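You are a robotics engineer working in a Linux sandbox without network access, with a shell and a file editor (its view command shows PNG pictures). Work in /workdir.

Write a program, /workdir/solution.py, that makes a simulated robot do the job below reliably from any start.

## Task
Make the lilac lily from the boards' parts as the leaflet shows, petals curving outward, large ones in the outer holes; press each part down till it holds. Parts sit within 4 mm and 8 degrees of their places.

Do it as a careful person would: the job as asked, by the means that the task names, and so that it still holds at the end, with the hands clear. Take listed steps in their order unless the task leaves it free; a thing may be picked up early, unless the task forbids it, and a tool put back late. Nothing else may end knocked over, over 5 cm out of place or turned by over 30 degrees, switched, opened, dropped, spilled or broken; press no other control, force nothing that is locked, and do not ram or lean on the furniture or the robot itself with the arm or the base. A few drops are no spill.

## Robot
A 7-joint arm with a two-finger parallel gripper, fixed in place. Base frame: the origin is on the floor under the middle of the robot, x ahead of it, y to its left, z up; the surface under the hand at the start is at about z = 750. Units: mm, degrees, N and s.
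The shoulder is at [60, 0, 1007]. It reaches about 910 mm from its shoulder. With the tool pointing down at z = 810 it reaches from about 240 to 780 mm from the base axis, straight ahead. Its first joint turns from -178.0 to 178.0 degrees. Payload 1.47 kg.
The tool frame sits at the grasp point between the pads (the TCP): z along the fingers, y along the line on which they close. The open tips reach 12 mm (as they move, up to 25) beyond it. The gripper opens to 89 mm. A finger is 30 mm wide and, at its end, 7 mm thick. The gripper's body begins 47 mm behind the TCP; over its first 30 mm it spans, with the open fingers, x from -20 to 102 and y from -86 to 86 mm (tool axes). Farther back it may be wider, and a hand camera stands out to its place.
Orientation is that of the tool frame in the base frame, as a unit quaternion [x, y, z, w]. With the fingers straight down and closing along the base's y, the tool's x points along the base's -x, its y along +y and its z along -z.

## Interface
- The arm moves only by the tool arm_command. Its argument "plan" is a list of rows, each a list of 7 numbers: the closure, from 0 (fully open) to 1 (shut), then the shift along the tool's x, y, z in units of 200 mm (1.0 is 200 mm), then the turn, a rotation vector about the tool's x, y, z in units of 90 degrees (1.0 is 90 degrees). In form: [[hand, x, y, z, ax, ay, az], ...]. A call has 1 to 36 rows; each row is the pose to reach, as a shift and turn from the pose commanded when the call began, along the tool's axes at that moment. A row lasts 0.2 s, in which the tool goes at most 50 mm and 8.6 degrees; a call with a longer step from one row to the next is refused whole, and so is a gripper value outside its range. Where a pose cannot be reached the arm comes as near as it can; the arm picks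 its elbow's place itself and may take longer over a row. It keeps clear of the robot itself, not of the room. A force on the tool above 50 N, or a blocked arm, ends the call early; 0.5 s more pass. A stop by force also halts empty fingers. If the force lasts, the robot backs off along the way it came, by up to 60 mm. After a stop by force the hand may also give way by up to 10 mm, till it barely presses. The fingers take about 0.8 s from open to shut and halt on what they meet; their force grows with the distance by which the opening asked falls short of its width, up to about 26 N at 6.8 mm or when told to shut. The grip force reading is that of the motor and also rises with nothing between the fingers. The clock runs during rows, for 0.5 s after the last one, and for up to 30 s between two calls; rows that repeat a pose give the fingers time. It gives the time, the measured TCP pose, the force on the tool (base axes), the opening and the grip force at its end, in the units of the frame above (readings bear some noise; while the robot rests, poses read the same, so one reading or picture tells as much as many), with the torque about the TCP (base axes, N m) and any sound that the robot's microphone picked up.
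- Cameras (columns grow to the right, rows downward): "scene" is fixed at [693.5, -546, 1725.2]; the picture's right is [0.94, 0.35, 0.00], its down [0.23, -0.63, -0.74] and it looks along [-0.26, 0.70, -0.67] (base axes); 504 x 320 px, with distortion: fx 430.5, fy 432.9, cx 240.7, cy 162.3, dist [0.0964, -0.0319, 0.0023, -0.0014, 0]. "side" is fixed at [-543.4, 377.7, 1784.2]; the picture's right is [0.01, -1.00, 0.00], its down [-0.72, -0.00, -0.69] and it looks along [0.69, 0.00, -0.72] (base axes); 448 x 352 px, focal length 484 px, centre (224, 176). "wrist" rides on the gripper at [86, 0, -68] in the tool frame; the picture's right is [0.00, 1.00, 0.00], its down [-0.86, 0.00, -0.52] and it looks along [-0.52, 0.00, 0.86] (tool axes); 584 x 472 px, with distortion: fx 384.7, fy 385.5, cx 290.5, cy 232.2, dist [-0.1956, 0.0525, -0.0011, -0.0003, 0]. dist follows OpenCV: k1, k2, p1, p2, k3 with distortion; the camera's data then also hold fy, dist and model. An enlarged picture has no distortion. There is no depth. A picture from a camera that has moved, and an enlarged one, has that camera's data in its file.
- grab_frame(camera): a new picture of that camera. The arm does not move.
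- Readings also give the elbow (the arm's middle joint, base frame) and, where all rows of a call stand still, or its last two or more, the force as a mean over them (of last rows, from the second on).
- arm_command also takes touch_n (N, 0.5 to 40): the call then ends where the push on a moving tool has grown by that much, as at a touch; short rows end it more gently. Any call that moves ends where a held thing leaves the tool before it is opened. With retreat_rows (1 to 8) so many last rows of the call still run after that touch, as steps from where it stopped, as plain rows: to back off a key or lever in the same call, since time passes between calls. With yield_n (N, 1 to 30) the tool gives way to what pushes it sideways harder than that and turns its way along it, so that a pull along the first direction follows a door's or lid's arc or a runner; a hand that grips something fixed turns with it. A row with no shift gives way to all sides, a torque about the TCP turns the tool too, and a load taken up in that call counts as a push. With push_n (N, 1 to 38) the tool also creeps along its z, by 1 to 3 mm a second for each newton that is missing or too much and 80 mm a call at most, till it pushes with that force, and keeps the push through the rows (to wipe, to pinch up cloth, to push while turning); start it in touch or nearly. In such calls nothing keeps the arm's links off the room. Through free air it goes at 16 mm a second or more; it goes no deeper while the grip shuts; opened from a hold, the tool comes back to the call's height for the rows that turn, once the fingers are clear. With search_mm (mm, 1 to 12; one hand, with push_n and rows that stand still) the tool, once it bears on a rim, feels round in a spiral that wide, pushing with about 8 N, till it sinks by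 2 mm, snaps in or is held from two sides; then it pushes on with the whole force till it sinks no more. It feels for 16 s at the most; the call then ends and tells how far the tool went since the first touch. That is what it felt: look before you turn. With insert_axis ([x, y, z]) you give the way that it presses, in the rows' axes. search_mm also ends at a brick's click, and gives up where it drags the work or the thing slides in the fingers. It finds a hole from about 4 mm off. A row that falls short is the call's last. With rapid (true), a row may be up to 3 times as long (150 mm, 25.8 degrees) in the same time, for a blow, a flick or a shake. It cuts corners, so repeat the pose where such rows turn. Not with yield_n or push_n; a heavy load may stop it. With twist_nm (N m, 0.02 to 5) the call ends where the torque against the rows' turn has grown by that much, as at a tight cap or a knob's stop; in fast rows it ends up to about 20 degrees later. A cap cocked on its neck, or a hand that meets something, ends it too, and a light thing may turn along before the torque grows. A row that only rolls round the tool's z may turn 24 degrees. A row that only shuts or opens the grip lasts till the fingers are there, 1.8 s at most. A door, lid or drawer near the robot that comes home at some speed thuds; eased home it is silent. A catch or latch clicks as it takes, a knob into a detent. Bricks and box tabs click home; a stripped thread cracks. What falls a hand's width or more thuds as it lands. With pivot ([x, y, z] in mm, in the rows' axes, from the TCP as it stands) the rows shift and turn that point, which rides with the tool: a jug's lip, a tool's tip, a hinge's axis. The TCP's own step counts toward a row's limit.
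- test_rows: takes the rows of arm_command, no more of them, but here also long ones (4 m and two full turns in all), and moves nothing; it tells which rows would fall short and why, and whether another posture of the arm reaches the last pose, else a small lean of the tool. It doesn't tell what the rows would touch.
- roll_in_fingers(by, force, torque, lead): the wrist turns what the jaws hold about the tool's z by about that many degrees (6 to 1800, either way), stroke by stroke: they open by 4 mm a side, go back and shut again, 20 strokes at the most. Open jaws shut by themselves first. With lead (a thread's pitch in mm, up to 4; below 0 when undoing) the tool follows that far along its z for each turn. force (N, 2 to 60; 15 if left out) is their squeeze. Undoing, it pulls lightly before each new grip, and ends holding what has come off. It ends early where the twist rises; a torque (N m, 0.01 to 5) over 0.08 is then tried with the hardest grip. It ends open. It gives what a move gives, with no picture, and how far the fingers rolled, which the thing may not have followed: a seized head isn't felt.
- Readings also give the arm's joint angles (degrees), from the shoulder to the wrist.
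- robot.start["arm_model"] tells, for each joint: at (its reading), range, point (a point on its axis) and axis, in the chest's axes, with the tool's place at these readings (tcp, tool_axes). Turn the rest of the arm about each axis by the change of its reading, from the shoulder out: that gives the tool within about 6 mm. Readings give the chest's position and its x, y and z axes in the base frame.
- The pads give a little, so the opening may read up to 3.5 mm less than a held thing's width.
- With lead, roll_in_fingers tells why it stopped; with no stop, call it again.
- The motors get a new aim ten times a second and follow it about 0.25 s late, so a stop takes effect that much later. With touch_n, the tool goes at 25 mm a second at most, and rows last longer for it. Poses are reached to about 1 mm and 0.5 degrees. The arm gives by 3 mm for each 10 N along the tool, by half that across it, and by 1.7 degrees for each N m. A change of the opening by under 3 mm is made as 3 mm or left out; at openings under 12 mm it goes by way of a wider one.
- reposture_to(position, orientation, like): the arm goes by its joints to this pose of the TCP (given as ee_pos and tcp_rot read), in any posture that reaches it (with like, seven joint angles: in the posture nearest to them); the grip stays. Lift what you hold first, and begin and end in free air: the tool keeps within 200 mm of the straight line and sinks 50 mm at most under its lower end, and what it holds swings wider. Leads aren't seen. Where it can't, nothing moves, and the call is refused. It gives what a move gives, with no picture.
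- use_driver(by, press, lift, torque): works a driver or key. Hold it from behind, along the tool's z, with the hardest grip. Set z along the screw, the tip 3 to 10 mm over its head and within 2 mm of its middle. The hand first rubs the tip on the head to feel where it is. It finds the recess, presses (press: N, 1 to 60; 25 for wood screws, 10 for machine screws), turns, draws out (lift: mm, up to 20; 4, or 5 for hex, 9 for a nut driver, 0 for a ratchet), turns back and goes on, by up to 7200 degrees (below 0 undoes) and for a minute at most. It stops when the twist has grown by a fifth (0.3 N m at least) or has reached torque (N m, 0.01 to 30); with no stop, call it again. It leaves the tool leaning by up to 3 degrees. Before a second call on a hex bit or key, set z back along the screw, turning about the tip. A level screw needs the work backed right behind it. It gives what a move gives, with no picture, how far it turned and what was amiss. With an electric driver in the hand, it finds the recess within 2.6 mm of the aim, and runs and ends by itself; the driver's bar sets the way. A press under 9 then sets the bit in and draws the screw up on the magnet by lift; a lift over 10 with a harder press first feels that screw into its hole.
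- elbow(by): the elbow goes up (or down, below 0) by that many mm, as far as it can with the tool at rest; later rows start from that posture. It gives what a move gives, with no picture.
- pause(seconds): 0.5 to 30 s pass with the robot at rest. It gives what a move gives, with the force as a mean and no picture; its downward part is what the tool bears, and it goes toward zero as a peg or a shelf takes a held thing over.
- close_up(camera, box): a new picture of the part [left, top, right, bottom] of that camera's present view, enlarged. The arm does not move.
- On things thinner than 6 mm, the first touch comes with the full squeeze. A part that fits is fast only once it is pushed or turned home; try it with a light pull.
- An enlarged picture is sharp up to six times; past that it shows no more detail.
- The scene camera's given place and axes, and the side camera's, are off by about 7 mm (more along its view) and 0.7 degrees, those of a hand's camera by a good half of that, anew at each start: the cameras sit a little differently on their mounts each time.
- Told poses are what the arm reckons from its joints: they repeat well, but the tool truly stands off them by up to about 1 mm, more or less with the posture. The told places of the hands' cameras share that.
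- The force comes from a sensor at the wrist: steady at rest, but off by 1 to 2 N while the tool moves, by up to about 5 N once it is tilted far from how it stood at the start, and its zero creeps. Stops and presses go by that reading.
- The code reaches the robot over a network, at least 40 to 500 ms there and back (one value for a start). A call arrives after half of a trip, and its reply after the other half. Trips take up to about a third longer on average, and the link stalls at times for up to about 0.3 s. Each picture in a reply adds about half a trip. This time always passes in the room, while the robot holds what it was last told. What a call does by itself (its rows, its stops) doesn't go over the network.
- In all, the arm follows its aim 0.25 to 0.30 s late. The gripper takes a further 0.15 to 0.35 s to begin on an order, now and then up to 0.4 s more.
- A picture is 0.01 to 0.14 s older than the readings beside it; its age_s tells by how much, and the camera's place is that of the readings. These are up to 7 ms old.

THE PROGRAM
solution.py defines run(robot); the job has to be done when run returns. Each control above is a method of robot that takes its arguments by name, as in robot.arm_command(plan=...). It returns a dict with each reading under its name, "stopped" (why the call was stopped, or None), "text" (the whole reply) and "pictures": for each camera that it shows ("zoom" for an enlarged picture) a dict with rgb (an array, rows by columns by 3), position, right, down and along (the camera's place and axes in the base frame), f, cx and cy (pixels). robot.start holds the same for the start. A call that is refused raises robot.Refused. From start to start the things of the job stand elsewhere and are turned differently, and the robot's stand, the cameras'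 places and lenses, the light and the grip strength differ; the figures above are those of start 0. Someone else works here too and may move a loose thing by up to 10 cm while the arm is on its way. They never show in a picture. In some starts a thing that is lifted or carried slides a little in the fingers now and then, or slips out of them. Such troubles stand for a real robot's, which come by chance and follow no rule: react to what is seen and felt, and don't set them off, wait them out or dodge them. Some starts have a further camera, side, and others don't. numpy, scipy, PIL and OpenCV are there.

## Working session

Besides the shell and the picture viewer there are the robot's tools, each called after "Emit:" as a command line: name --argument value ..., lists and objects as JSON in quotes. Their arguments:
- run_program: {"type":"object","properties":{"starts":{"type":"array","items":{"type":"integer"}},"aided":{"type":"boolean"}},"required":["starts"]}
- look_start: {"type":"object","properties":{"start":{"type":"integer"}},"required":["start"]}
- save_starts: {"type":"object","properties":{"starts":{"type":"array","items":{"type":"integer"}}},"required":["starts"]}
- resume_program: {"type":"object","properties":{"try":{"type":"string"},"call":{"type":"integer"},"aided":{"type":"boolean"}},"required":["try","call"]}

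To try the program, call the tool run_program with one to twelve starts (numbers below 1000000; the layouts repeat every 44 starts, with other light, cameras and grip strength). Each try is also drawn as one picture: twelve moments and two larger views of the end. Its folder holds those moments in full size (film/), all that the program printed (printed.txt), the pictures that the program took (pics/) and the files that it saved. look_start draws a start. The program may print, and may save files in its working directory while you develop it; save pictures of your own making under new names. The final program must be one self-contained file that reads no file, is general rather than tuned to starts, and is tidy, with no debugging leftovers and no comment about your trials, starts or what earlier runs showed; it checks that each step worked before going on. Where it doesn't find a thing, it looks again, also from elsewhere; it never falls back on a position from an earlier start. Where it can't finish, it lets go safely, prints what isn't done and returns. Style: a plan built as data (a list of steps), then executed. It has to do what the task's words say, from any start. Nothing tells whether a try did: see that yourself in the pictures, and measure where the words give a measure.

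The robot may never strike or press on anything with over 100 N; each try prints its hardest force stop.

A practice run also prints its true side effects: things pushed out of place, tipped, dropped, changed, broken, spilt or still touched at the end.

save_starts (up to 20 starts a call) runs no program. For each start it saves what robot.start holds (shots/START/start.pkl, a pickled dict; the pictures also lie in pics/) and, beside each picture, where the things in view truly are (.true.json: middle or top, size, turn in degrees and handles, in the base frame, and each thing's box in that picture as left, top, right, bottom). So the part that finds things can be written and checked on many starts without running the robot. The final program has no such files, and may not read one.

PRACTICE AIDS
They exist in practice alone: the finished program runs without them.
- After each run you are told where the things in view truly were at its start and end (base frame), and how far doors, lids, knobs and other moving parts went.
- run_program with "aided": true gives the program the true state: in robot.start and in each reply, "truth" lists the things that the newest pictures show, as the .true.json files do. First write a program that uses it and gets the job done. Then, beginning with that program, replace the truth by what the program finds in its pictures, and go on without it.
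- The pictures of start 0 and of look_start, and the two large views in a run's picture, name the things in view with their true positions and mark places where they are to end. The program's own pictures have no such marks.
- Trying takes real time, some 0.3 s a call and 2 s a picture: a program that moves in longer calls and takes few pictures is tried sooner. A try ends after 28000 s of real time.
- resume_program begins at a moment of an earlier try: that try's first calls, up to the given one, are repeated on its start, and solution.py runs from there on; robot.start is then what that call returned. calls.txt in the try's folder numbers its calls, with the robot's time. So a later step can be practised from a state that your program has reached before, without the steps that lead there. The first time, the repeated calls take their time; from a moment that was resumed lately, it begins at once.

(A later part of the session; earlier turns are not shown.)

```bash
cd /workdir && cat src/30_vision.py src/40_arm.py
```

```text
# ---------------------------------------------------------------- vision

HOLE_PATCH = np.array([(x, y, 0) for x, y in product(np.linspace(-5.5, 5.5, 15), repeat=2)
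                       if np.hypot(x, y) < 5.7])


class View:
    """A wrist picture. `mount` is the correction of the camera's place, shared by all views."""

    def __init__(self, picture, opening, mount):
        self.rgb = cv2.GaussianBlur(picture["rgb"].astype(np.float32), (0, 0), 0.7)
        self.channels = cv2.split(self.rgb)
        self.size = np.array(self.rgb.shape[1::-1])
        self.focus, self.centre = picture["f"], np.array([picture["cx"], picture["cy"]]) - 0.5
        self.told, self.mount = camera_pose(picture), mount
        self.masks, self.fields = {}, {}
        low, high, _ = hand_boxes(opening)
        boxes = [np.array(list(product(*zip(a - [2, 0.5, 2], b + 2)))) * [1, side, 1]
                 for a, b in zip(low[:4], high[:4]) for side in (1, -1)]
        corners, index = apply(self.told @ inverse(CAMERA), np.vstack(boxes)), np.arange(64).reshape(8, 8)
        self.fingers, self.finger_fronts = self.paint(corners, index), self.paint(corners, index[:, 4:])

    @property
    def pose(self):
        return self.told @ self.mount

    def project(self, points):
        """Pixels and depths of points of the base frame."""
        pose = self.pose
        seen = (points - pose[:3, 3]) @ pose[:3, :3]
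        depth = np.maximum(seen[..., 2], 10)
        return seen[..., :2] / depth[..., None] * self.focus + self.centre, depth

    def read(self, image, pixels):
        column, row = np.moveaxis(np.round(pixels).astype(int).clip(0, self.size - 1), -1, 0)
        return image[row, column]

    def shows(self, pixels, blind=None):
        inside = ((pixels > 5) & (pixels < self.size - 6)).all(-1)
        return inside & (self.read(self.fingers if blind is None else blind, pixels) == 0)

    def paint(self, corners, pieces):
        image = np.zeros(self.rgb.shape[:2], np.uint8)
        pixels = np.round(self.project(corners)[0] * 16).astype(np.int32)
        for piece in pieces:
            cv2.fillConvexPoly(image, cv2.convexHull(pixels[piece]), 1, 8, 4)
        return image

    def silhouette(self, thing):
        return self.paint(apply(thing.placing, thing.kind.shape.corners), thing.kind.shape.pieces)

    def mask(self, colour):
        if colour not in self.masks:
            self.masks[colour] = cv2.medianBlur(colour(self).astype(np.uint8), 3)
        return self.masks[colour]

    def field(self, colour):
        """The distance from each pixel to the colour, and its slopes."""
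        if colour not in self.fields:
            mask = self.mask(colour)
            outside, inside = (cv2.distanceTransform(m, cv2.DIST_L2, 5).clip(0, 999)
                               for m in (1 - mask, mask))
            distance = cv2.GaussianBlur(outside - inside, (0, 0), 1)
            self.fields[colour] = np.dstack([distance, *np.gradient(distance)[::-1]])
        return self.fields[colour]

    def blind_to(self, thing, others, held):
        """Where the outline of a thing cannot be told from the fingers or from other things."""
        blind = np.zeros_like(self.fingers)
        depth = self.project(thing.middle)[1]
        for other in others:
            hides = other.kind.freedom is LOOSE and self.project(other.middle)[1] < depth
            if other is not thing and (hides or other.kind.colour is thing.kind.colour):
                blind |= self.silhouette(other)
        blind = cv2.dilate(blind, None, iterations=int(1.5 * self.focus / depth) + 1)
        return blind | (self.finger_fronts if held else self.fingers)

    def edge_offsets(self, thing, blind, reach):
        """Outline pixels with their depths and normals, and how far outside them the edge is."""
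        pixels, depths = self.project(apply(thing.placing, thing.kind.shape.corners))
        scale = self.focus / depths.mean()
        points, normals = [np.zeros((0, 2))], [np.zeros((0, 2))]
        for line in cv2.findContours(self.silhouette(thing), cv2.RETR_LIST, cv2.CHAIN_APPROX_NONE)[0]:
            if len(line) > 20:
                index = np.arange(0, len(line), int(np.clip(2 * scale, 2, 12)))
                near = line[(index + np.arange(-3, 4)[:, None]) % len(line), 0]
                points.append(near[2:5].mean(0))
                normals.append(unit((near[-1] - near[0])[:, ::-1] * [-1, 1]))
        points, normals = np.vstack(points), np.vstack(normals)
        shown = self.shows(points, blind)
        points, normals = points[shown], normals[shown]
        if not len(points):
            return np.zeros((0, 6))
        span = int(min(reach * scale, 80)) + 6
        steps = np.arange(-span, span + 1)
        grid = (points[:, None] + normals[:, None] * steps[:, None]).astype(np.float32)
        inside = self.read(self.mask(thing.kind.colour), grid) > 0
        leaves = inside[:, 3:-5] & ~inside[:, 4:-4]
        nearest = np.where(leaves, abs(steps[4:-4] - 0.5), np.inf).argmin(1)[:, None]
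        window = nearest + np.arange(1, 6)
        contrast = length(np.diff(cv2.remap(self.rgb, grid, None, cv2.INTER_LINEAR), axis=1))
        weight = np.take_along_axis(contrast, window, 1) ** 4 + 1e-9
        offsets = (weight * (steps[window] + 0.5)).sum(1) / weight.sum(1)
        return np.c_[points, depths[cKDTree(pixels).query(points)[1]], normals,
                     np.where(leaves.any(1), offsets, np.nan)]

    def hole_offsets(self, thing, blind):
        """The same for the dark middles of a thing's holes, along columns and along rows."""
        holes = thing.kind.shape.holes
        pixels, depths = self.project(apply(thing.placing, holes))
        patches = self.project(apply(thing.placing, holes[:, None] + HOLE_PATCH))[0]
        shown = self.shows(patches, blind).all(1)
        if not shown.any() or between(thing.pose[:3, 2], self.pose[:3, 3] - thing.middle) > 62:
            return np.zeros((0, 6))
        light = cv2.remap(self.rgb, patches.astype(np.float32), None, cv2.INTER_LINEAR).sum(2) + 1
        dark = np.maximum(0, 0.65 - light / np.percentile(light, 85, axis=1)[:, None]) + 1e-9
        offsets = (dark[..., None] * patches).sum(1) / dark.sum(1)[:, None] - pixels
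        offsets[dark.mean(1) < 0.03] = np.nan
        return np.vstack([np.c_[pixels, depths, 0 * pixels + way, offsets @ way][shown]
                          for way in np.eye(2)])

    def evidence(self, thing, blind, reach):
        """Points of a thing, which are on its outline, and which way, how far and how surely they are off."""
        edges, holes = self.edge_offsets(thing, blind, reach), self.hole_offsets(thing, blind)
        rows = np.vstack([edges, np.repeat(holes, 12 if thing.kind.freedom is FLAT else 2, 0)])
        rays, depths, normals = (rows[:, :2] - self.centre) / self.focus, rows[:, 2], rows[:, 3:5]
        points = apply(self.pose, np.c_[rays, np.ones(len(rays))] * depths[:, None])
        ways = np.c_[normals, -(normals * rays).sum(1)] @ self.pose[:3, :3].T
        pixel = depths / self.focus
        return points, np.arange(len(rows)) < len(edges), ways, rows[:, 5] * pixel, 0.5 + 0.7 * pixel


def camera_pose(picture):
    axes = Rotation.from_matrix(np.c_[picture["right"], picture["down"], picture["along"]])
    return frame(axes.as_matrix(), picture["position"])


class Fit:
    """Moves things, as one body, until their outlines and holes match the views.

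    For a held thing, `pads` is the frame in which it can shift and turn.
    """

    def __init__(self, things, views, others=(), freedom=None, pads=None):
        self.things, self.pads = things, pads
        self.sights = [(thing, view, view.blind_to(thing, others, held=pads is not None))
                       for thing in things for view in views]
        self.stiffness = 1 / (np.r_[freedom or things[0].kind.freedom, 0.08] + 1e-5) ** 2
        self.motion = np.zeros(8)
        self.match = 0.0

    @property
    def pivot(self):
        return shift(self.things[0].middle) if self.pads is None else self.pads

    def equations(self, reach):
        """Normal equations in the body's shift, turn, squash and swell, and the camera's shift and turn."""
        matrix = np.diag(np.r_[self.stiffness, np.zeros(6)])
        vector = np.r_[-self.stiffness * self.motion, np.zeros(6)]
        matched, total, pivot = 0, 10, self.pivot

        def leverage(pose):
            return np.c_[ways @ pose[:3, :3], np.radians(np.cross(points - pose[:3, 3], ways)) @ pose[:3, :3]]

        for thing, view, blind in self.sights:
            points, on_outline, ways, offsets, noise = view.evidence(thing, blind, reach)
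            offsets = np.nan_to_num(offsets, nan=1e6) - on_outline * self.motion[7]
            pinch = thing.pose[:3, :3] @ thing.pinch
            slopes = np.c_[leverage(pivot), (ways @ pinch) * ((points - thing.middle) @ pinch),
                           on_outline, -leverage(view.pose)]
            weights = 1 / (noise * (1 + (offsets / (0.4 * noise + 0.4 * reach)) ** 2)) ** 2
            matrix += slopes.T * weights @ slopes
            vector += slopes.T * weights @ offsets
            matched, total = matched + (abs(offsets) < noise).sum(), total + len(offsets)
        self.match = matched / total
        return matrix, vector

    def step(self, motion):
        self.motion += motion
        change = self.pivot @ twist(motion) @ inverse(self.pivot)
        for thing in self.things:
            thing.pose = change @ thing.pose
            thing.scale *= np.exp(motion[6])

    def solve(self, reach=6):
        """Returns the share of the visible outline that matches."""
        for span in [*np.geomspace(reach, 1, int(4 + reach / 2)), 1]:
            matrix, vector = self.equations(span)
            self.step(np.linalg.solve(matrix[:8, :8], vector[:8]))
        return self.match


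def best_fit(thing, poses, views, others, reach=6, **how):
    """Fits a thing from one pose after another till it matches well; keeps the best, returns its match."""
    best, others = (-1, thing), [other for other in others if other is not thing]
    for pose in poses:
        trial = Thing(thing.kind, pose, thing.pinch, thing.scale)
        match = Fit([trial], views, others, **how).solve(reach)
        if match > best[0] + 0.03:
            best = (match, trial)
        if match > thing.kind.likely + 0.25:
            break
    thing.pose, thing.scale = best[1].pose, best[1].scale
    return best[0]


def calibrate(mount, things, views, reach):
    """Fits the camera's mount together with all the things, and corrects it in place."""
    fits = [Fit([thing], views, things) for thing in things]
    stiffness = 1 / np.array([4, 4, 6, 0.5, 0.5, 0.5]) ** 2
    for span in np.geomspace(reach, 1, 8):
        total, pull, parts = np.diag(stiffness), -stiffness * untwist(mount), []
        for fit in fits:
            matrix, vector = fit.equations(span)
            parts.append(np.linalg.solve(matrix[:8, :8], np.c_[matrix[:8, 8:], vector[:8]]))
            total += matrix[8:, 8:] - matrix[8:, :8] @ parts[-1][:, :6]
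            pull += vector[8:] - matrix[8:, :8] @ parts[-1][:, 6]
        motion = np.linalg.solve(total, pull)
        mount[:] = mount @ twist(motion)
        for fit, part in zip(fits, parts):
            fit.step(part[:, 6] - part[:, :6] @ motion)


def coloured_share(views, colour, points):
    """For each point, the share of the views showing it that see the colour there, and their number."""
    hits = count = 0
    for view in views:
        pixels = view.project(points)[0]
        shown = view.shows(pixels)
        hits, count = hits + shown * view.read(view.mask(colour), pixels), count + shown
    return hits / np.maximum(count, 1), count


def find_patch(views, colour, height, pattern, yaws, allowed):
    """The pose on the table at which a pattern (above 0: the colour, below 0: not it) fits best."""
    grid = np.stack(np.meshgrid(np.arange(-100.0, 1100, 4), np.arange(-900.0, 900, 4),
                                [TABLE + height], indexing="ij"), -1)[:, :, 0]
    share, count = coloured_share(views, colour, grid)
    permitted = allowed(grid)
    local = grid[:101, :101] - grid[50, 50]
    best = (0, None)
    for yaw in yaws:
        weights = pattern(*np.moveaxis(apply(spin(2, -yaw), local)[..., :2], -1, 0))
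        score = permitted
        for image, zone in ((share, weights > 0), ((count > 0) - share, weights < 0)):
            score = score * cv2.filter2D(image, -1, zone / zone.sum(), borderType=cv2.BORDER_CONSTANT)
        if score.max() > best[0]:
            spot = grid[np.unravel_index(score.argmax(), score.shape)] - height * Z
            best = (score.max(), shift(spot) @ spin(2, yaw))
    return best


def guesses(kind, views, turns, spots, keep):
    """Draws many poses into the kind's colour at once; returns the best distinct ones as things."""
    points = kind.shape.sample(36) - kind.shape.middle
    for softness in np.geomspace(12, 1.5, 20):
        arms = points @ turns.transpose(0, 2, 1)
        matrix, vector, cost = 0.5 * np.eye(6), 0, 0
        for view in views:
            pixels, depths = view.project(arms + spots[:, None])
            field, shown = view.read(view.field(kind.colour), pixels), view.shows(pixels)
            misses = np.maximum(field[..., 0] * depths / view.focus, 0) * shown
            inward = -(field[..., 1:] * (pixels - view.centre)).sum(-1) / view.focus
            ways = np.dstack([field[..., 1:], inward]) @ view.pose[:3, :3].T
            slopes = np.dstack([ways, np.cross(arms, ways) / 30])
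            weighted = slopes.transpose(0, 2, 1) * ((misses > 0) / (1 + (misses / softness) ** 2))[:, None]
            matrix, vector = matrix + weighted @ slopes, vector - weighted @ misses[..., None]
            cost = cost + (np.minimum(misses, 4) + 0.7 * ~shown).mean(1)
        motion = 1.3 * np.linalg.solve(matrix, vector)[..., 0]
        order = cost.argsort()[:max(60, int(0.92 * len(cost)))]
        spots = (spots + motion[:, :3])[order]
        turns = (Rotation.from_rotvec(motion[:, 3:] / 30).as_matrix() @ turns)[order]
    found = []
    for turn, spot in zip(turns, spots):
        thing = Thing(kind, frame(turn, spot) @ shift(-kind.shape.middle))
        if len(found) < keep and not any(alike(thing, other) for other in found):
            found.append(thing)
    return found


def alike(a, b):
    same_axis = between(a.pose[:3, 2], b.pose[:3, 2]) < 30
    return same_axis and cKDTree(a.skin).query(b.skin[::9])[0].max() < 10


def recognise(kinds, views, spot, others):
    """The thing of one of these kinds that best explains what is at a spot, and its match."""
    best = (0, None)
    turns = Rotation.random(260, random_state=1).as_matrix()
    for kind in kinds:
        anchors = np.resize(kind.shape.sample(13) - kind.shape.middle, (260, 3, 1))
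        for thing in guesses(kind, views, turns, spot - 0.5 * (turns @ anchors)[..., 0], 5):
            match = Fit([thing], views, others).solve()
            if kind is CALYX:
                match, thing = best_yaw(thing, views, others)
            if match > best[0] and supported(thing, others):
                best = (match, thing)
    return best


def supported(thing, others):
    height = thing.skin[:, 2].min() - TABLE
    gap = cKDTree(np.vstack([other.skin for other in others])).query(thing.skin)[0].min()
    return height > -6 and min(height, gap) < 6


def best_yaw(calyx, views, others):
    turned = [Thing(CALYX, calyx.pose @ spin(2, yaw)) for yaw in range(0, 120, 20)]
    return max(((Fit([thing], views, others).solve(2), thing) for thing in turned),
               key=lambda option: option[0])


def discover(wanted, views, centre, radius, known):
    """Finds things of the wanted kinds, all of one colour, near a spot and apart from known ones."""
    wanted, found, colour, likely = list(wanted), [], wanted[0].colour, wanted[0].likely
    across = np.arange(-radius, radius, 4.0)
    cells = np.stack(np.meshgrid(centre[0] + across, centre[1] + across,
                                 np.arange(TABLE + 3, centre[2] + 110, 4)), -1).reshape(-1, 3)
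    cells = cells[length((cells - centre)[:, :2]) < np.where(cells[:, 2] < TABLE + 130, radius, 90)]
    share, count = coloured_share(views, colour, cells)
    cells = cells[(share > 0.74) & (count >= max(2, 0.6 * len(views)))]

    def apart(points, thing, distance):
        return cKDTree(thing.skin).query(points, distance_upper_bound=distance + 1)[0] > distance

    for thing in known:
        if thing.kind.colour is colour:
            cells = cells[apart(cells, thing, 10)]
    untried, options = cells, []
    for _ in range(8 + 5 * len(wanted)):
        options.sort(key=lambda option: option[0])
        if options and options[-1][0] > likely + (0.27 if len(untried) > 6 else 0.05):
            thing = options.pop()[1]
            found.append(thing)
            wanted.remove(thing.kind)
            untried = untried[apart(untried, thing, 10)]
            options = [(Fit([other], views, known + found).solve(3), other) for _, other in options
                       if other.kind in wanted and apart(other.skin, thing, 4).mean() > 0.7]
        elif wanted and len(untried) > 6:
            seeds = untried[::len(untried) // 500 + 1]
            seed = seeds[cKDTree(untried).query_ball_point(seeds, 22, return_length=True).argmax()]
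            match, thing = recognise(dict.fromkeys(wanted), views, seed, known + found)
            untried = untried[length(untried - seed) > 22]
            if match > likely - 0.05 and all(apart(thing.skin, other, 3).mean() > 0.7
                                             for other in known + found if other.kind.colour is colour):
                options.append((match, thing))
                untried = untried[apart(untried, thing, 5)]
    return found


# ---------------------------------------------------------------- free space

class Setback(Exception):
    """Something did not go as planned, and can be tried again."""


class Stuck(Exception):
    """There is no way to go on."""


def hand_height(tool, opening):
    low, high, margin = hand_boxes(opening)
    up = tool[2, :3] * [1, -np.sign(tool[2, 1]), 1]
    return (tool[2, 3] + np.minimum(low * up, high * up).sum(1) - TABLE - 3 * margin).min()


class Space:
    """Tells how much room the hand, the arm and a carried part have among given points."""

    def __init__(self, points):
        self.points, self.columns = points, points.T.copy()
        self.tree = cKDTree(points)

    def hand_gap(self, tool, opening, sweep=0, closing=False):
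        """With sweep, also on the way in along the tool's z; with closing, also between the pads."""
        low, high, margin = hand_boxes(opening)
        low[:, 2] -= sweep
        if closing:
            low[0, 1] = -high[0, 1]
        x, y, z = tool[:3, :3].T @ self.columns - (tool[:3, 3] @ tool[:3, :3])[:, None]
        y = abs(y)
        near = (z < 45) & (y < 115) & (abs(x) < np.where(z < -22, 140, 35))
        gaps = [np.maximum(low[:, k, None] - v[near], v[near] - high[:, k, None])
                for k, v in enumerate((x, y, z))]
        return (np.maximum(np.maximum(*gaps[:2]), gaps[2]) - margin[:, None]).min(initial=20)

    def hand_room(self, tool, opening, sweep=0, closing=False):
        height = hand_height(tool, opening)
        return height if height < 0 else min(height, self.hand_gap(tool, opening, sweep, closing))

    def way_out(self, tool, opening):
        """How far the hand has to draw back to be clear."""
        return next((back for back in range(20, 110, 10) if self.hand_gap(
            tool @ shift(-back * Z), opening, closing=True) > 13), 110)

    def arm_room(self, q):
        tool, elbow, wrist = forward(q)
        centres = np.stack([tool[..., :3, 3] - back * tool[..., :3, 2] for back in (180, 245)]
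                           + [wrist + t * (elbow - wrist) for t in np.linspace(0, 1, 6)], -2)
        reach = self.tree.query(centres, distance_upper_bound=120)[0]
        radii = np.r_[52, 55, 70, 60, 70, 80, 90, 90]
        return (np.minimum(reach, centres[..., 2] - TABLE - 15) - radii).min(-1)

    def part_gap(self, points):
        return self.tree.query(points, distance_upper_bound=40)[0].min(initial=40)

    def part_room(self, points):
        return min(self.part_gap(points), points[:, 2].min() - TABLE)

    def posture(self, tool, near, then=()):
        """Good joint angles for a pose, from which straight moves reach the poses that follow."""
        options = postures(tool)
        if len(options):
            options = options[self.arm_room(options) > 12]
        cost = awkwardness(options) + 0.1 * abs(options - near).sum(1)
        for q in options[cost.argsort()[:9:4]]:
            end = q
            for goal in then:
                end = track(end, goal)
                if end is None or self.arm_room(end) < 5 or abs(end - q).max() > 60:
                    break
            else:
                return q
        return None

    def room_along(self, start, end, opening, load):
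        q = np.linspace(start, end, int(abs(end - start).max() / 2.5) + 2)
        room = self.arm_room(q).min()
        for tool in forward(q)[0]:
            room = min(room, self.hand_room(tool, opening, closing=True))
            if load is not None:
                room = min(room, self.part_room(apply(tool, load)))
            if room < 0:
                break
        return room

    def route(self, start, end, opening, load):
        """Postures to go through, by the lowest way that has room."""
        wanted = min(15, *(self.room_along(q, q, opening, load) - 2 for q in (start, end)))
        for level in (0, 170, 240, 310, 380, None):
            first, last = (tucked(q) if level is None else raised(q, TABLE + level)
                           for q in (start, end))
            for via in ([[]] if level == 0 else [[first], [last], [first, last]]):
                way = [start, *via, end]
                if all(self.room_along(a, b, opening, load) > wanted for a, b in zip(way, way[1:])):
                    return way[1:]
        return None


def raised(q, height):
    """The posture with the tool at least that high, drawn in as far as the reach demands."""
    tool = forward(q)[0]
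    for inward in (0, 50, 110, 180):
        step = max(0, height - tool[2, 3]) * Z - inward * unit(tool[:3, 3] * [1, 1, 0])
        found = track(q, shift(step) @ tool)
        if found is not None:
            return found
    return q


def tucked(q):
    return np.array([heading(forward(q)[0][:3, 3] - SHOULDER), 0, 0, 90, 0, 90, q[6]])


# ---------------------------------------------------------------- the arm

class Arm:
    """The robot's controls, in poses of the base frame."""

    def __init__(self, robot):
        self.robot = robot
        self.lens = robot.start["pictures"]["wrist"]
        self.snaps = 0
        self.read(robot.start, np.eye(4))
        self.asked = self.opening

    def read(self, reply, aim):
        self.reply = reply
        self.tool = frame(Rotation.from_quat(reply["tcp_rot"]).as_matrix(), reply["ee_pos"])
        arrived = length((aim - self.tool)[:3, 3]) < 2.5 and turn_between(aim, self.tool) < 1.5
        self.aim = aim if arrived and not reply.get("stopped") else self.tool
        self.joints = np.array(reply["joint angles"], float)
        self.force = np.array(reply["ft_force"], float)
        self.opening, self.squeeze = reply["gripper_width"], reply["gripper_force"]
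        self.snaps += "snap" in str(reply.get("heard"))

    def rows(self, motions, **options):
        closure = float(np.clip(1 - self.asked / OPEN, 0, 1))
        plan = [[closure, *(motion / [200, 200, 200, 90, 90, 90]).tolist()] for motion in motions]
        self.read(self.robot.arm_command(plan=plan, **options), self.aim @ twist(motions[-1]))
        return not self.reply["stopped"]

    def fingers(self, opening):
        if opening != self.asked:
            self.asked = opening
            self.rows(np.zeros((1, 6)))

    def move(self, goal, step=30, **options):
        """Goes straight to a pose, by so many mm a row; tells whether nothing stopped it."""
        motion = untwist(inverse(self.aim) @ goal)
        count = int(min(36, max(length(motion[:3]) / step, length(motion[3:]) / 7.5) + 1))
        return self.rows(np.outer(np.arange(1, count + 1) / count, motion), **options)

    def move_by(self, offset, step=30, **options):
        return self.move(shift(offset) @ self.aim, step, **options)

    def press(self, force, unloaded, **options):
        """Presses down, then eases off; `unloaded` is the upward force that is read in free air."""
        self.rows(np.zeros((6, 6)), push_n=float(np.clip(force + unloaded, 1, 38)),
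                  insert_axis=(-self.tool[2, :3]).tolist(), **options)
        self.move_by(max(0, self.force[2] - unloaded) / 1.5 * Z)
        self.aim = self.tool

    def swing(self, q, splits=2):
        """Goes by the joints, in halves where the whole way is too curved or is refused."""
        if abs(q - self.joints).max() < 0.5:
            return True
        tools = forward(np.linspace(self.joints, q, 15))[0]
        path, goal = tools[:, :3, 3], tools[-1]
        sag = min(path[0, 2], path[-1, 2]) - path[:, 2].min()
        bow = length(path - np.linspace(path[0], path[-1], 15)).max()
        if sag < 35 and bow < 150:
            try:
                self.read(self.robot.reposture_to(
                    position=goal[:3, 3].tolist(), like=q.tolist(),
                    orientation=Rotation.from_matrix(goal[:3, :3]).as_quat().tolist()), goal)
                return not self.reply["stopped"]
            except self.robot.Refused:
                pass
        if not splits:
            return self.move(goal, 45)
        return self.swing((self.joints + q) / 2, splits - 1) and self.swing(q, splits - 1)

    def photograph(self, points=None):
        """An undistorted wrist picture, enlarged to the given points if there are any."""
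        size = np.array(self.lens["rgb"].shape[1::-1])
        low, high = 0 * size, size
        if points is not None:
            seen = apply(inverse(self.tool @ CAMERA), points)
            rays = (seen[:, :2] / np.maximum(seen[:, 2:], 1)).clip(-1, 1)
            bulge = np.polyval([*self.lens["dist"][1::-1], 1], length(rays) ** 2)
            pixels = rays * bulge[:, None] * self.lens["f"] + [self.lens["cx"], self.lens["cy"]]
            low = (pixels.min(0) - 45).clip(0, size - 90)
            high = (pixels.max(0) + 45).clip(90, size)
        box = np.r_[low, high].astype(int).tolist()
        return self.robot.close_up(camera="wrist", box=box)["pictures"]["zoom"]
```

```bash
cd /workdir && cat src/50_bench.py src/60_grips.py
```

```text
# ---------------------------------------------------------------- what is on the table

def board_pattern(x, y):
    return 2 * ((abs(x) < 120) & (abs(y) < 75)) - 1 * ((abs(x) < 140) & (abs(y) < 95))


def holder_pattern(x, y):
    return 2 * (np.hypot(x, y) < 55) - 1 * (np.hypot(x, y) < 75)


def leaflet_pattern(x, y):
    return (y < 90) * (2 * ((abs(x) < 140 + 0.15 * y) & (y > 0)) - 1 * ((abs(x) < 175) & (y > -30)))


def within(centre, radius):
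    return lambda points: length((points - centre)[..., :2]) < radius


def viewpoints(point, distance, tool, views):
    """Tool poses that look at a point; those that are handy and unlike earlier views cost least."""
    bearing, elevation, roll = np.array(list(product(
        range(0, 360, 30), (82, 70, 58, 46, 34), range(0, 360, 30)))).T
    cameras = (shift(point) @ spin(2, bearing) @ spin(1, 270 - elevation) @ spin(2, roll)
               @ shift(-distance * Z))
    tools = cameras @ inverse(CAMERA)
    cost = between(tools[:, :3, 2], -Z) + 0.15 * turn_between(tools, tool)
    for view in views:
        cost += 4 * np.maximum(0, 48 - between(cameras[:, :3, 2], point - view.pose[:3, 3]))
    return zip(cost, tools)


def cheapest(options, judge, patience):
    """Judges (cost, ...) options, cheap ones first, until so many have passed; returns the best."""
    passed = []
    for option in sorted(options, key=lambda option: option[0]):
        if len(passed) == patience or any(best.cost < option[0] + 3 for best in passed):
            break
        passed += filter(None, [judge(*option)])
    return min(passed, key=lambda best: best.cost, default=None)


Stance = namedtuple("Stance", "cost posture")


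class Bench:
    """Keeps track of the things on the table, and takes the hand safely among them."""

    def __init__(self, robot, kinds):
        self.arm = Arm(robot)
        self.kinds = kinds
        self.mount = np.eye(4)
        self.things, self.flower = [], []
        self.held = self.in_hand = self.lost_at = None
        self.obstacles = [np.linspace([*picture["position"][:2], TABLE], picture["position"], 60)
                          for name, picture in robot.start["pictures"].items() if name != "wrist"]

    def the(self, kind):
        return next(thing for thing in self.flower + self.things if thing.kind is kind)

    def loose_parts(self):
        return [thing for thing in self.things
                if thing.kind.freedom is LOOSE and thing not in self.flower]

    def space(self, without=()):
        return Space(np.vstack(self.obstacles
                               + [thing.skin for thing in self.things if thing not in without]))

    def travel(self, q):
        """Goes to a posture; tells whether there was a way."""
        arm = self.arm
        load = apply(self.in_hand, self.held.kind.shape.skin[::5]) if self.held else None
        space = self.space()
        way = space.route(arm.joints, q, arm.opening, load)
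        if not way and space.room_along(arm.joints, arm.joints, arm.opening, load) < 15:
            arm.move_by(50 * Z, 5, touch_n=6)
            way = space.route(arm.joints, q, arm.opening, load)
        if way and not all(arm.swing(posture) for posture in way):
            raise Setback("the arm was stopped on its way")
        return bool(way)

    def open_wide(self):
        """Takes empty fingers out of the camera's view as far as there is room."""
        arm, space = self.arm, self.space()
        for opening in (OPEN, 65, 45):
            if not self.held and arm.asked < opening - 5 and space.hand_room(arm.tool, opening) > 6:
                arm.fingers(opening)

    def view(self, points=None):
        view = View(self.arm.photograph(points), self.arm.opening, self.mount)
        if self.held:
            self.held.pose = self.arm.tool @ self.in_hand
            view.fingers |= cv2.dilate(view.silhouette(self.held), None,
                                       iterations=int(view.focus / 80))
        return view

    def look_at(self, point, distance, views=()):
        """The given views and, if the arm can take it, one more from another side."""
        arm, space = self.arm, self.space()

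        def judge(cost, tool):
            if tool[2, 3] > TABLE + 150 and space.hand_room(tool, OPEN, closing=True) > 15:
                q = space.posture(tool, arm.joints)
                if q is not None and awkwardness(q) < 30:
                    return Stance(cost + 0.2 * abs(q - arm.joints).max(), q)

        stance = cheapest(viewpoints(point, distance, arm.tool, views), judge, 12)
        if stance and self.travel(stance.posture):
            self.open_wide()
            return [*views, self.view()]
        return list(views)

    def overview(self, bearings):
        views = []
        for bearing in sorted(bearings, reverse=bool(heading(self.arm.tool[:3, 3]) > 15)):
            camera = spin(2, bearing) @ shift([450, 0, TABLE + 480]) @ spin(1, 170) @ spin(2, -90)
            q = self.space().posture(camera @ inverse(CAMERA), self.arm.joints)
            if q is not None and self.travel(q):
                views.append(self.view())
        return views

    def take_stock(self):
        """Finds the boards, the holder and the leaflet, then the parts around the boards."""
        views = []
        for bearings in ((-22, 12, 46), (-55, -5, 30, 75)):
            views += self.overview(bearings)
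            if self.find_furniture(views):
                break
        else:
            raise Setback("the boards, the holder and the leaflet were not all found")
        boards = sorted(self.things[:2], key=lambda b: length(b.middle - self.arm.tool[:3, 3]))
        surveys = [self.survey(board.middle, 400) for board in boards]
        for board, survey in zip(boards, surveys):
            self.find_again(board, survey)
        calibrate(self.mount, self.things, sum(surveys, views), 10)
        for board, survey in zip(boards, surveys):
            for colour in (lilac,) if board.kind is PETAL_BOARD else (green, white):
                self.find_parts(colour, survey, board.middle, 270)
        calibrate(self.mount, self.things, sum(surveys, views), 3)

    def find_furniture(self, views):
        """The petal board is to the left, the stem board to the right, the leaflet behind them."""
        in_reach, yaws = within(0, 850), range(0, 180, 4)
        score, first = find_patch(views, wood, 8, board_pattern, yaws, in_reach)
        if score < 0.3:
            return False
        score, second = find_patch(views, wood, 8, board_pattern, yaws, lambda points: (
            within(first[:3, 3], 650)(points) & ~within(first[:3, 3], 280)(points)
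            & in_reach(points) & ~within(0, 300)(points)))
        if score < 0.3:
            return False
        right, left = sorted([first, second], key=lambda pose: heading(pose[:3, 3]))
        row = shift((left + right)[:3, 3] / 2) @ spin(2, heading((right - left)[:3, 3]))
        score, holder = find_patch(views, pale, 16, holder_pattern, [0], within(row[:3, 3], 230))
        other_score, leaflet = find_patch(
            views, pale, 0, leaflet_pattern, heading(row[:3, 0]) + np.arange(-24, 25, 3),
            within(apply(row, 200 * Y), 220))
        if min(score, other_score) < 0.4:
            return False
        left, right = (pose @ spin(2, 180 * (pose[:3, 0] @ row[:3, 0] < 0)) for pose in (left, right))
        self.flower = [Thing(HOLDER, holder)]
        self.things = [Thing(PETAL_BOARD, left), Thing(STEM_BOARD, right), *self.flower]
        self.obstacles.append(apply(leaflet @ spin(0, -30),
                                    Shape().box((-152, -5, 0), (152, 10, 420), 12).skin))
        return True

    def survey(self, point, distance, views=()):
        for _ in range(3 - len(views)):
            views = self.look_at(point, distance, views)
        return views

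    def group(self, thing):
        """The things that are fast to this one."""
        fast = [other for other in self.flower if other.kind is not LEAVES]
        return fast if thing in fast else [thing]

    def find_again(self, base, views):
        """Searches for a board, or for the holder with what it bears, around where it was."""
        moved = self.flower if base.kind is HOLDER else [base]
        if Fit(moved, views, self.things, SETTLED).solve(4) > 0.6:
            return
        height, pattern = (16, holder_pattern) if base.kind is HOLDER else (8, board_pattern)
        yaws = heading(base.pose[:3, 0]) + np.arange(-44, 45, 4)
        score, found = find_patch(views, base.kind.colour, height, pattern, yaws,
                                  within(base.middle, 130))
        turns = range(0, 360, 20) if len(moved) > 2 else [0]
        changes = [np.eye(4)] + [found @ spin(2, yaw) @ inverse(base.pose)
                                 for yaw in turns if score > 0.3]
        trials = [[Thing(thing.kind, change @ thing.pose) for thing in moved] for change in changes]
        others = [thing for thing in self.things if thing not in moved]
        matches = [Fit(trial, views, others + trial).solve(10) for trial in trials]
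        if max(matches) > base.kind.likely:
            for thing, copy in zip(moved, trials[np.argmax(matches)]):
                thing.pose = copy.pose

    def find_parts(self, colour, views, centre, radius):
        """Checks the known parts of a colour near a spot, and looks there for the missing ones."""
        for part in self.loose_parts():
            if part.kind.colour is colour and within(centre, radius)(part.middle):
                shown = coloured_share(views, colour, part.skin)[1] > 1
                if shown.mean() > 0.7 and Fit([part], views, self.things).solve() < part.kind.likely:
                    self.things.remove(part)
        stand = self.the(STEM_BOARD)
        for kind, hole in zip((STEM, STAMENS), stand.kind.shape.holes):
            part = Thing(kind, stand.pose @ shift([*hole[:2], 8]))
            if kind in self.missing(colour) and Fit([part], views, self.things).solve() > kind.likely:
                self.things.append(part)
        if self.missing(colour):
            self.things += discover(self.missing(colour), views, centre, radius, self.things)

    def missing(self, colour):
        kinds = [kind for kind in self.kinds if kind.colour is colour]
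        for thing in self.things:
            if thing.kind in kinds:
                kinds.remove(thing.kind)
        return kinds

    def look_again(self, colour, spot, distance=260, views=()):
        views = self.survey(spot, distance, views)
        if len(views) > 1:
            for base in self.things[:3]:
                if within(spot, 130)(base.skin).mean() > 0.3:
                    self.find_again(base, views)
            self.find_parts(colour, views, spot, 0.6 * distance)

    def locate(self, kind):
        """The loose parts of a kind. If none is known, searches ever farther afield."""
        home, other = self.the(PETAL_BOARD), self.the(STEM_BOARD)
        if kind.colour is not lilac:
            home, other = other, home
        spots = [] if self.lost_at is None else [self.lost_at]
        spots += [home.middle, self.the(HOLDER).middle,
                  *apply(home.pose, list(product((-150, 150), (110, -110), [0]))), other.middle]
        for spot in spots:
            if not any(part.kind is kind for part in self.loose_parts()):
                self.look_again(kind.colour, np.r_[spot[:2], TABLE + 20], 330)
        return [part for part in self.loose_parts() if part.kind is kind]


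# ---------------------------------------------------------------- ways to hold the parts

# hold: the tool's pose in the part's frame. shut: the opening that is asked for.
# rolls: the fingers may turn the part square to them as they close.
Grip = namedtuple("Grip", "hold width shut rolls cost")
BLADES = {LARGE: LARGE_BLADE, SMALL: SMALL_BLADE}


def between_pads(points, tool, opening):
    """Those points, in the tool frame, that the pads would close on."""
    local = apply(inverse(tool), points)
    behind_tips = tip_depth(opening) - local[:, 2]
    return local[(abs(local[:, 0]) < 15) & (behind_tips > 0) & (behind_tips < 38)]


def settled(points, tool):
    """The tool turned about its tips until the pads lie flat on what is between them."""
    pinched = between_pads(points, tool, 16)
    normals = unit([(x, 1, z) for x, z in product(np.linspace(-0.4, 0.4, 21), repeat=2)])
    thinnest = normals[np.ptp(pinched @ normals.T, axis=0).argmin()]
    return tool @ about(tip_depth(16) * Z, aligning(Y, thinnest))


def grips_at(kind, site, leans, depths, shut=0, rolls=False, cost=0):
    """Grips that close along a site's y, lean from its -z and reach beyond it by the depths."""
    grips = []
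    for lean, depth, flip in product(leans, depths, (0, 180)):
        tool = site @ spin(1, 180 + lean) @ spin(2, flip) @ shift((depth - tip_depth(16)) * Z)
        if rolls:
            tool = settled(kind.shape.skin, tool)
        across = between_pads(kind.shape.skin, tool, 16)[:, 1]
        width = np.ptp(across)
        hold = tool @ shift([0, across.min() + width / 2, tip_depth(16) - tip_depth(width)])
        grips.append(Grip(hold, width, shut, rolls, cost + 1.5 * (max(depths) - depth)))
    return grips


def face_site(blade, station):
    spine, normal = blade_spine(blade)
    return shift(spine[station]) @ aligning(-Y, normal[station])


def edge_site(blade, station):
    return shift(apply(face_site(blade, station), -4 * Y)) @ spin(2, 90)


def both_ways(*angles):
    return sorted({sign * angle for angle in angles for sign in (1, -1)})


def round_grips(kind, height, leans, depths, **how):
    return [grip for yaw in range(0, 180, 15) for grip in grips_at(
        kind, shift(height * Z) @ spin(2, yaw), both_ways(*leans), depths, **how)]


def petal_grips(kind, edges):
    grips = round_grips(kind, 10, (90, 110, 135), (3, 6), shut=3, cost=35)
    for station in (2, 4, 6, 7, 9):
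        grips += grips_at(kind, face_site(BLADES[kind], station), both_ways(65, 90, 115),
                          range(-4, 9, 3), shut=5, rolls=True, cost=5 * abs(station - 6.5))
    for station in edges:
        grips += grips_at(kind, edge_site(BLADES[kind], station), range(-150, 151, 15), (2, 5, 8, 11),
                          cost=6 * abs(station - 7))
    return grips


def leaf_grips():
    """The leaf pair is held lightly, as its bore closes in a firm grip."""
    grips = grips_at(LEAVES, shift(10 * Z), both_ways(0, 15, 30, 45, 150, 180), (-4, -1, 2, 5), shut=12.2)
    for yaw in (90, -90):
        grips += grips_at(LEAVES, spin(2, yaw) @ edge_site(LEAF_BLADE, 6),
                          both_ways(0, 15, 30, 45, 150, 180), (3, 6, 9, 12), shut=20, cost=10)
        grips += grips_at(LEAVES, spin(2, yaw) @ face_site(LEAF_BLADE, 5), both_ways(70, 90),
                          (0, 3, 6, 9), shut=5.5, rolls=True, cost=20)
    return grips


GRIP_MAKERS = {
    STEM: lambda: (round_grips(STEM, 122, (0, 15, 30), [12])
                   + round_grips(STEM, 67, (45, 55, 65), range(-4, 9, 2), cost=15)),
    LEAVES: leaf_grips,
    CALYX: lambda: round_grips(CALYX, 28, (0, 15, 30, 45, 60, 90, 135, 180), (5, 9)),
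    LARGE: lambda: petal_grips(LARGE, (4, 6, 7, 8, 9)),
    SMALL: lambda: petal_grips(SMALL, (5, 7, 8, 9)),
    STAMENS: lambda: round_grips(STAMENS, 92, (0, 15, 30, 45, 55), range(-3, 13, 3))}


@lru_cache
def grips_of(kind):
    return GRIP_MAKERS[kind]()
```

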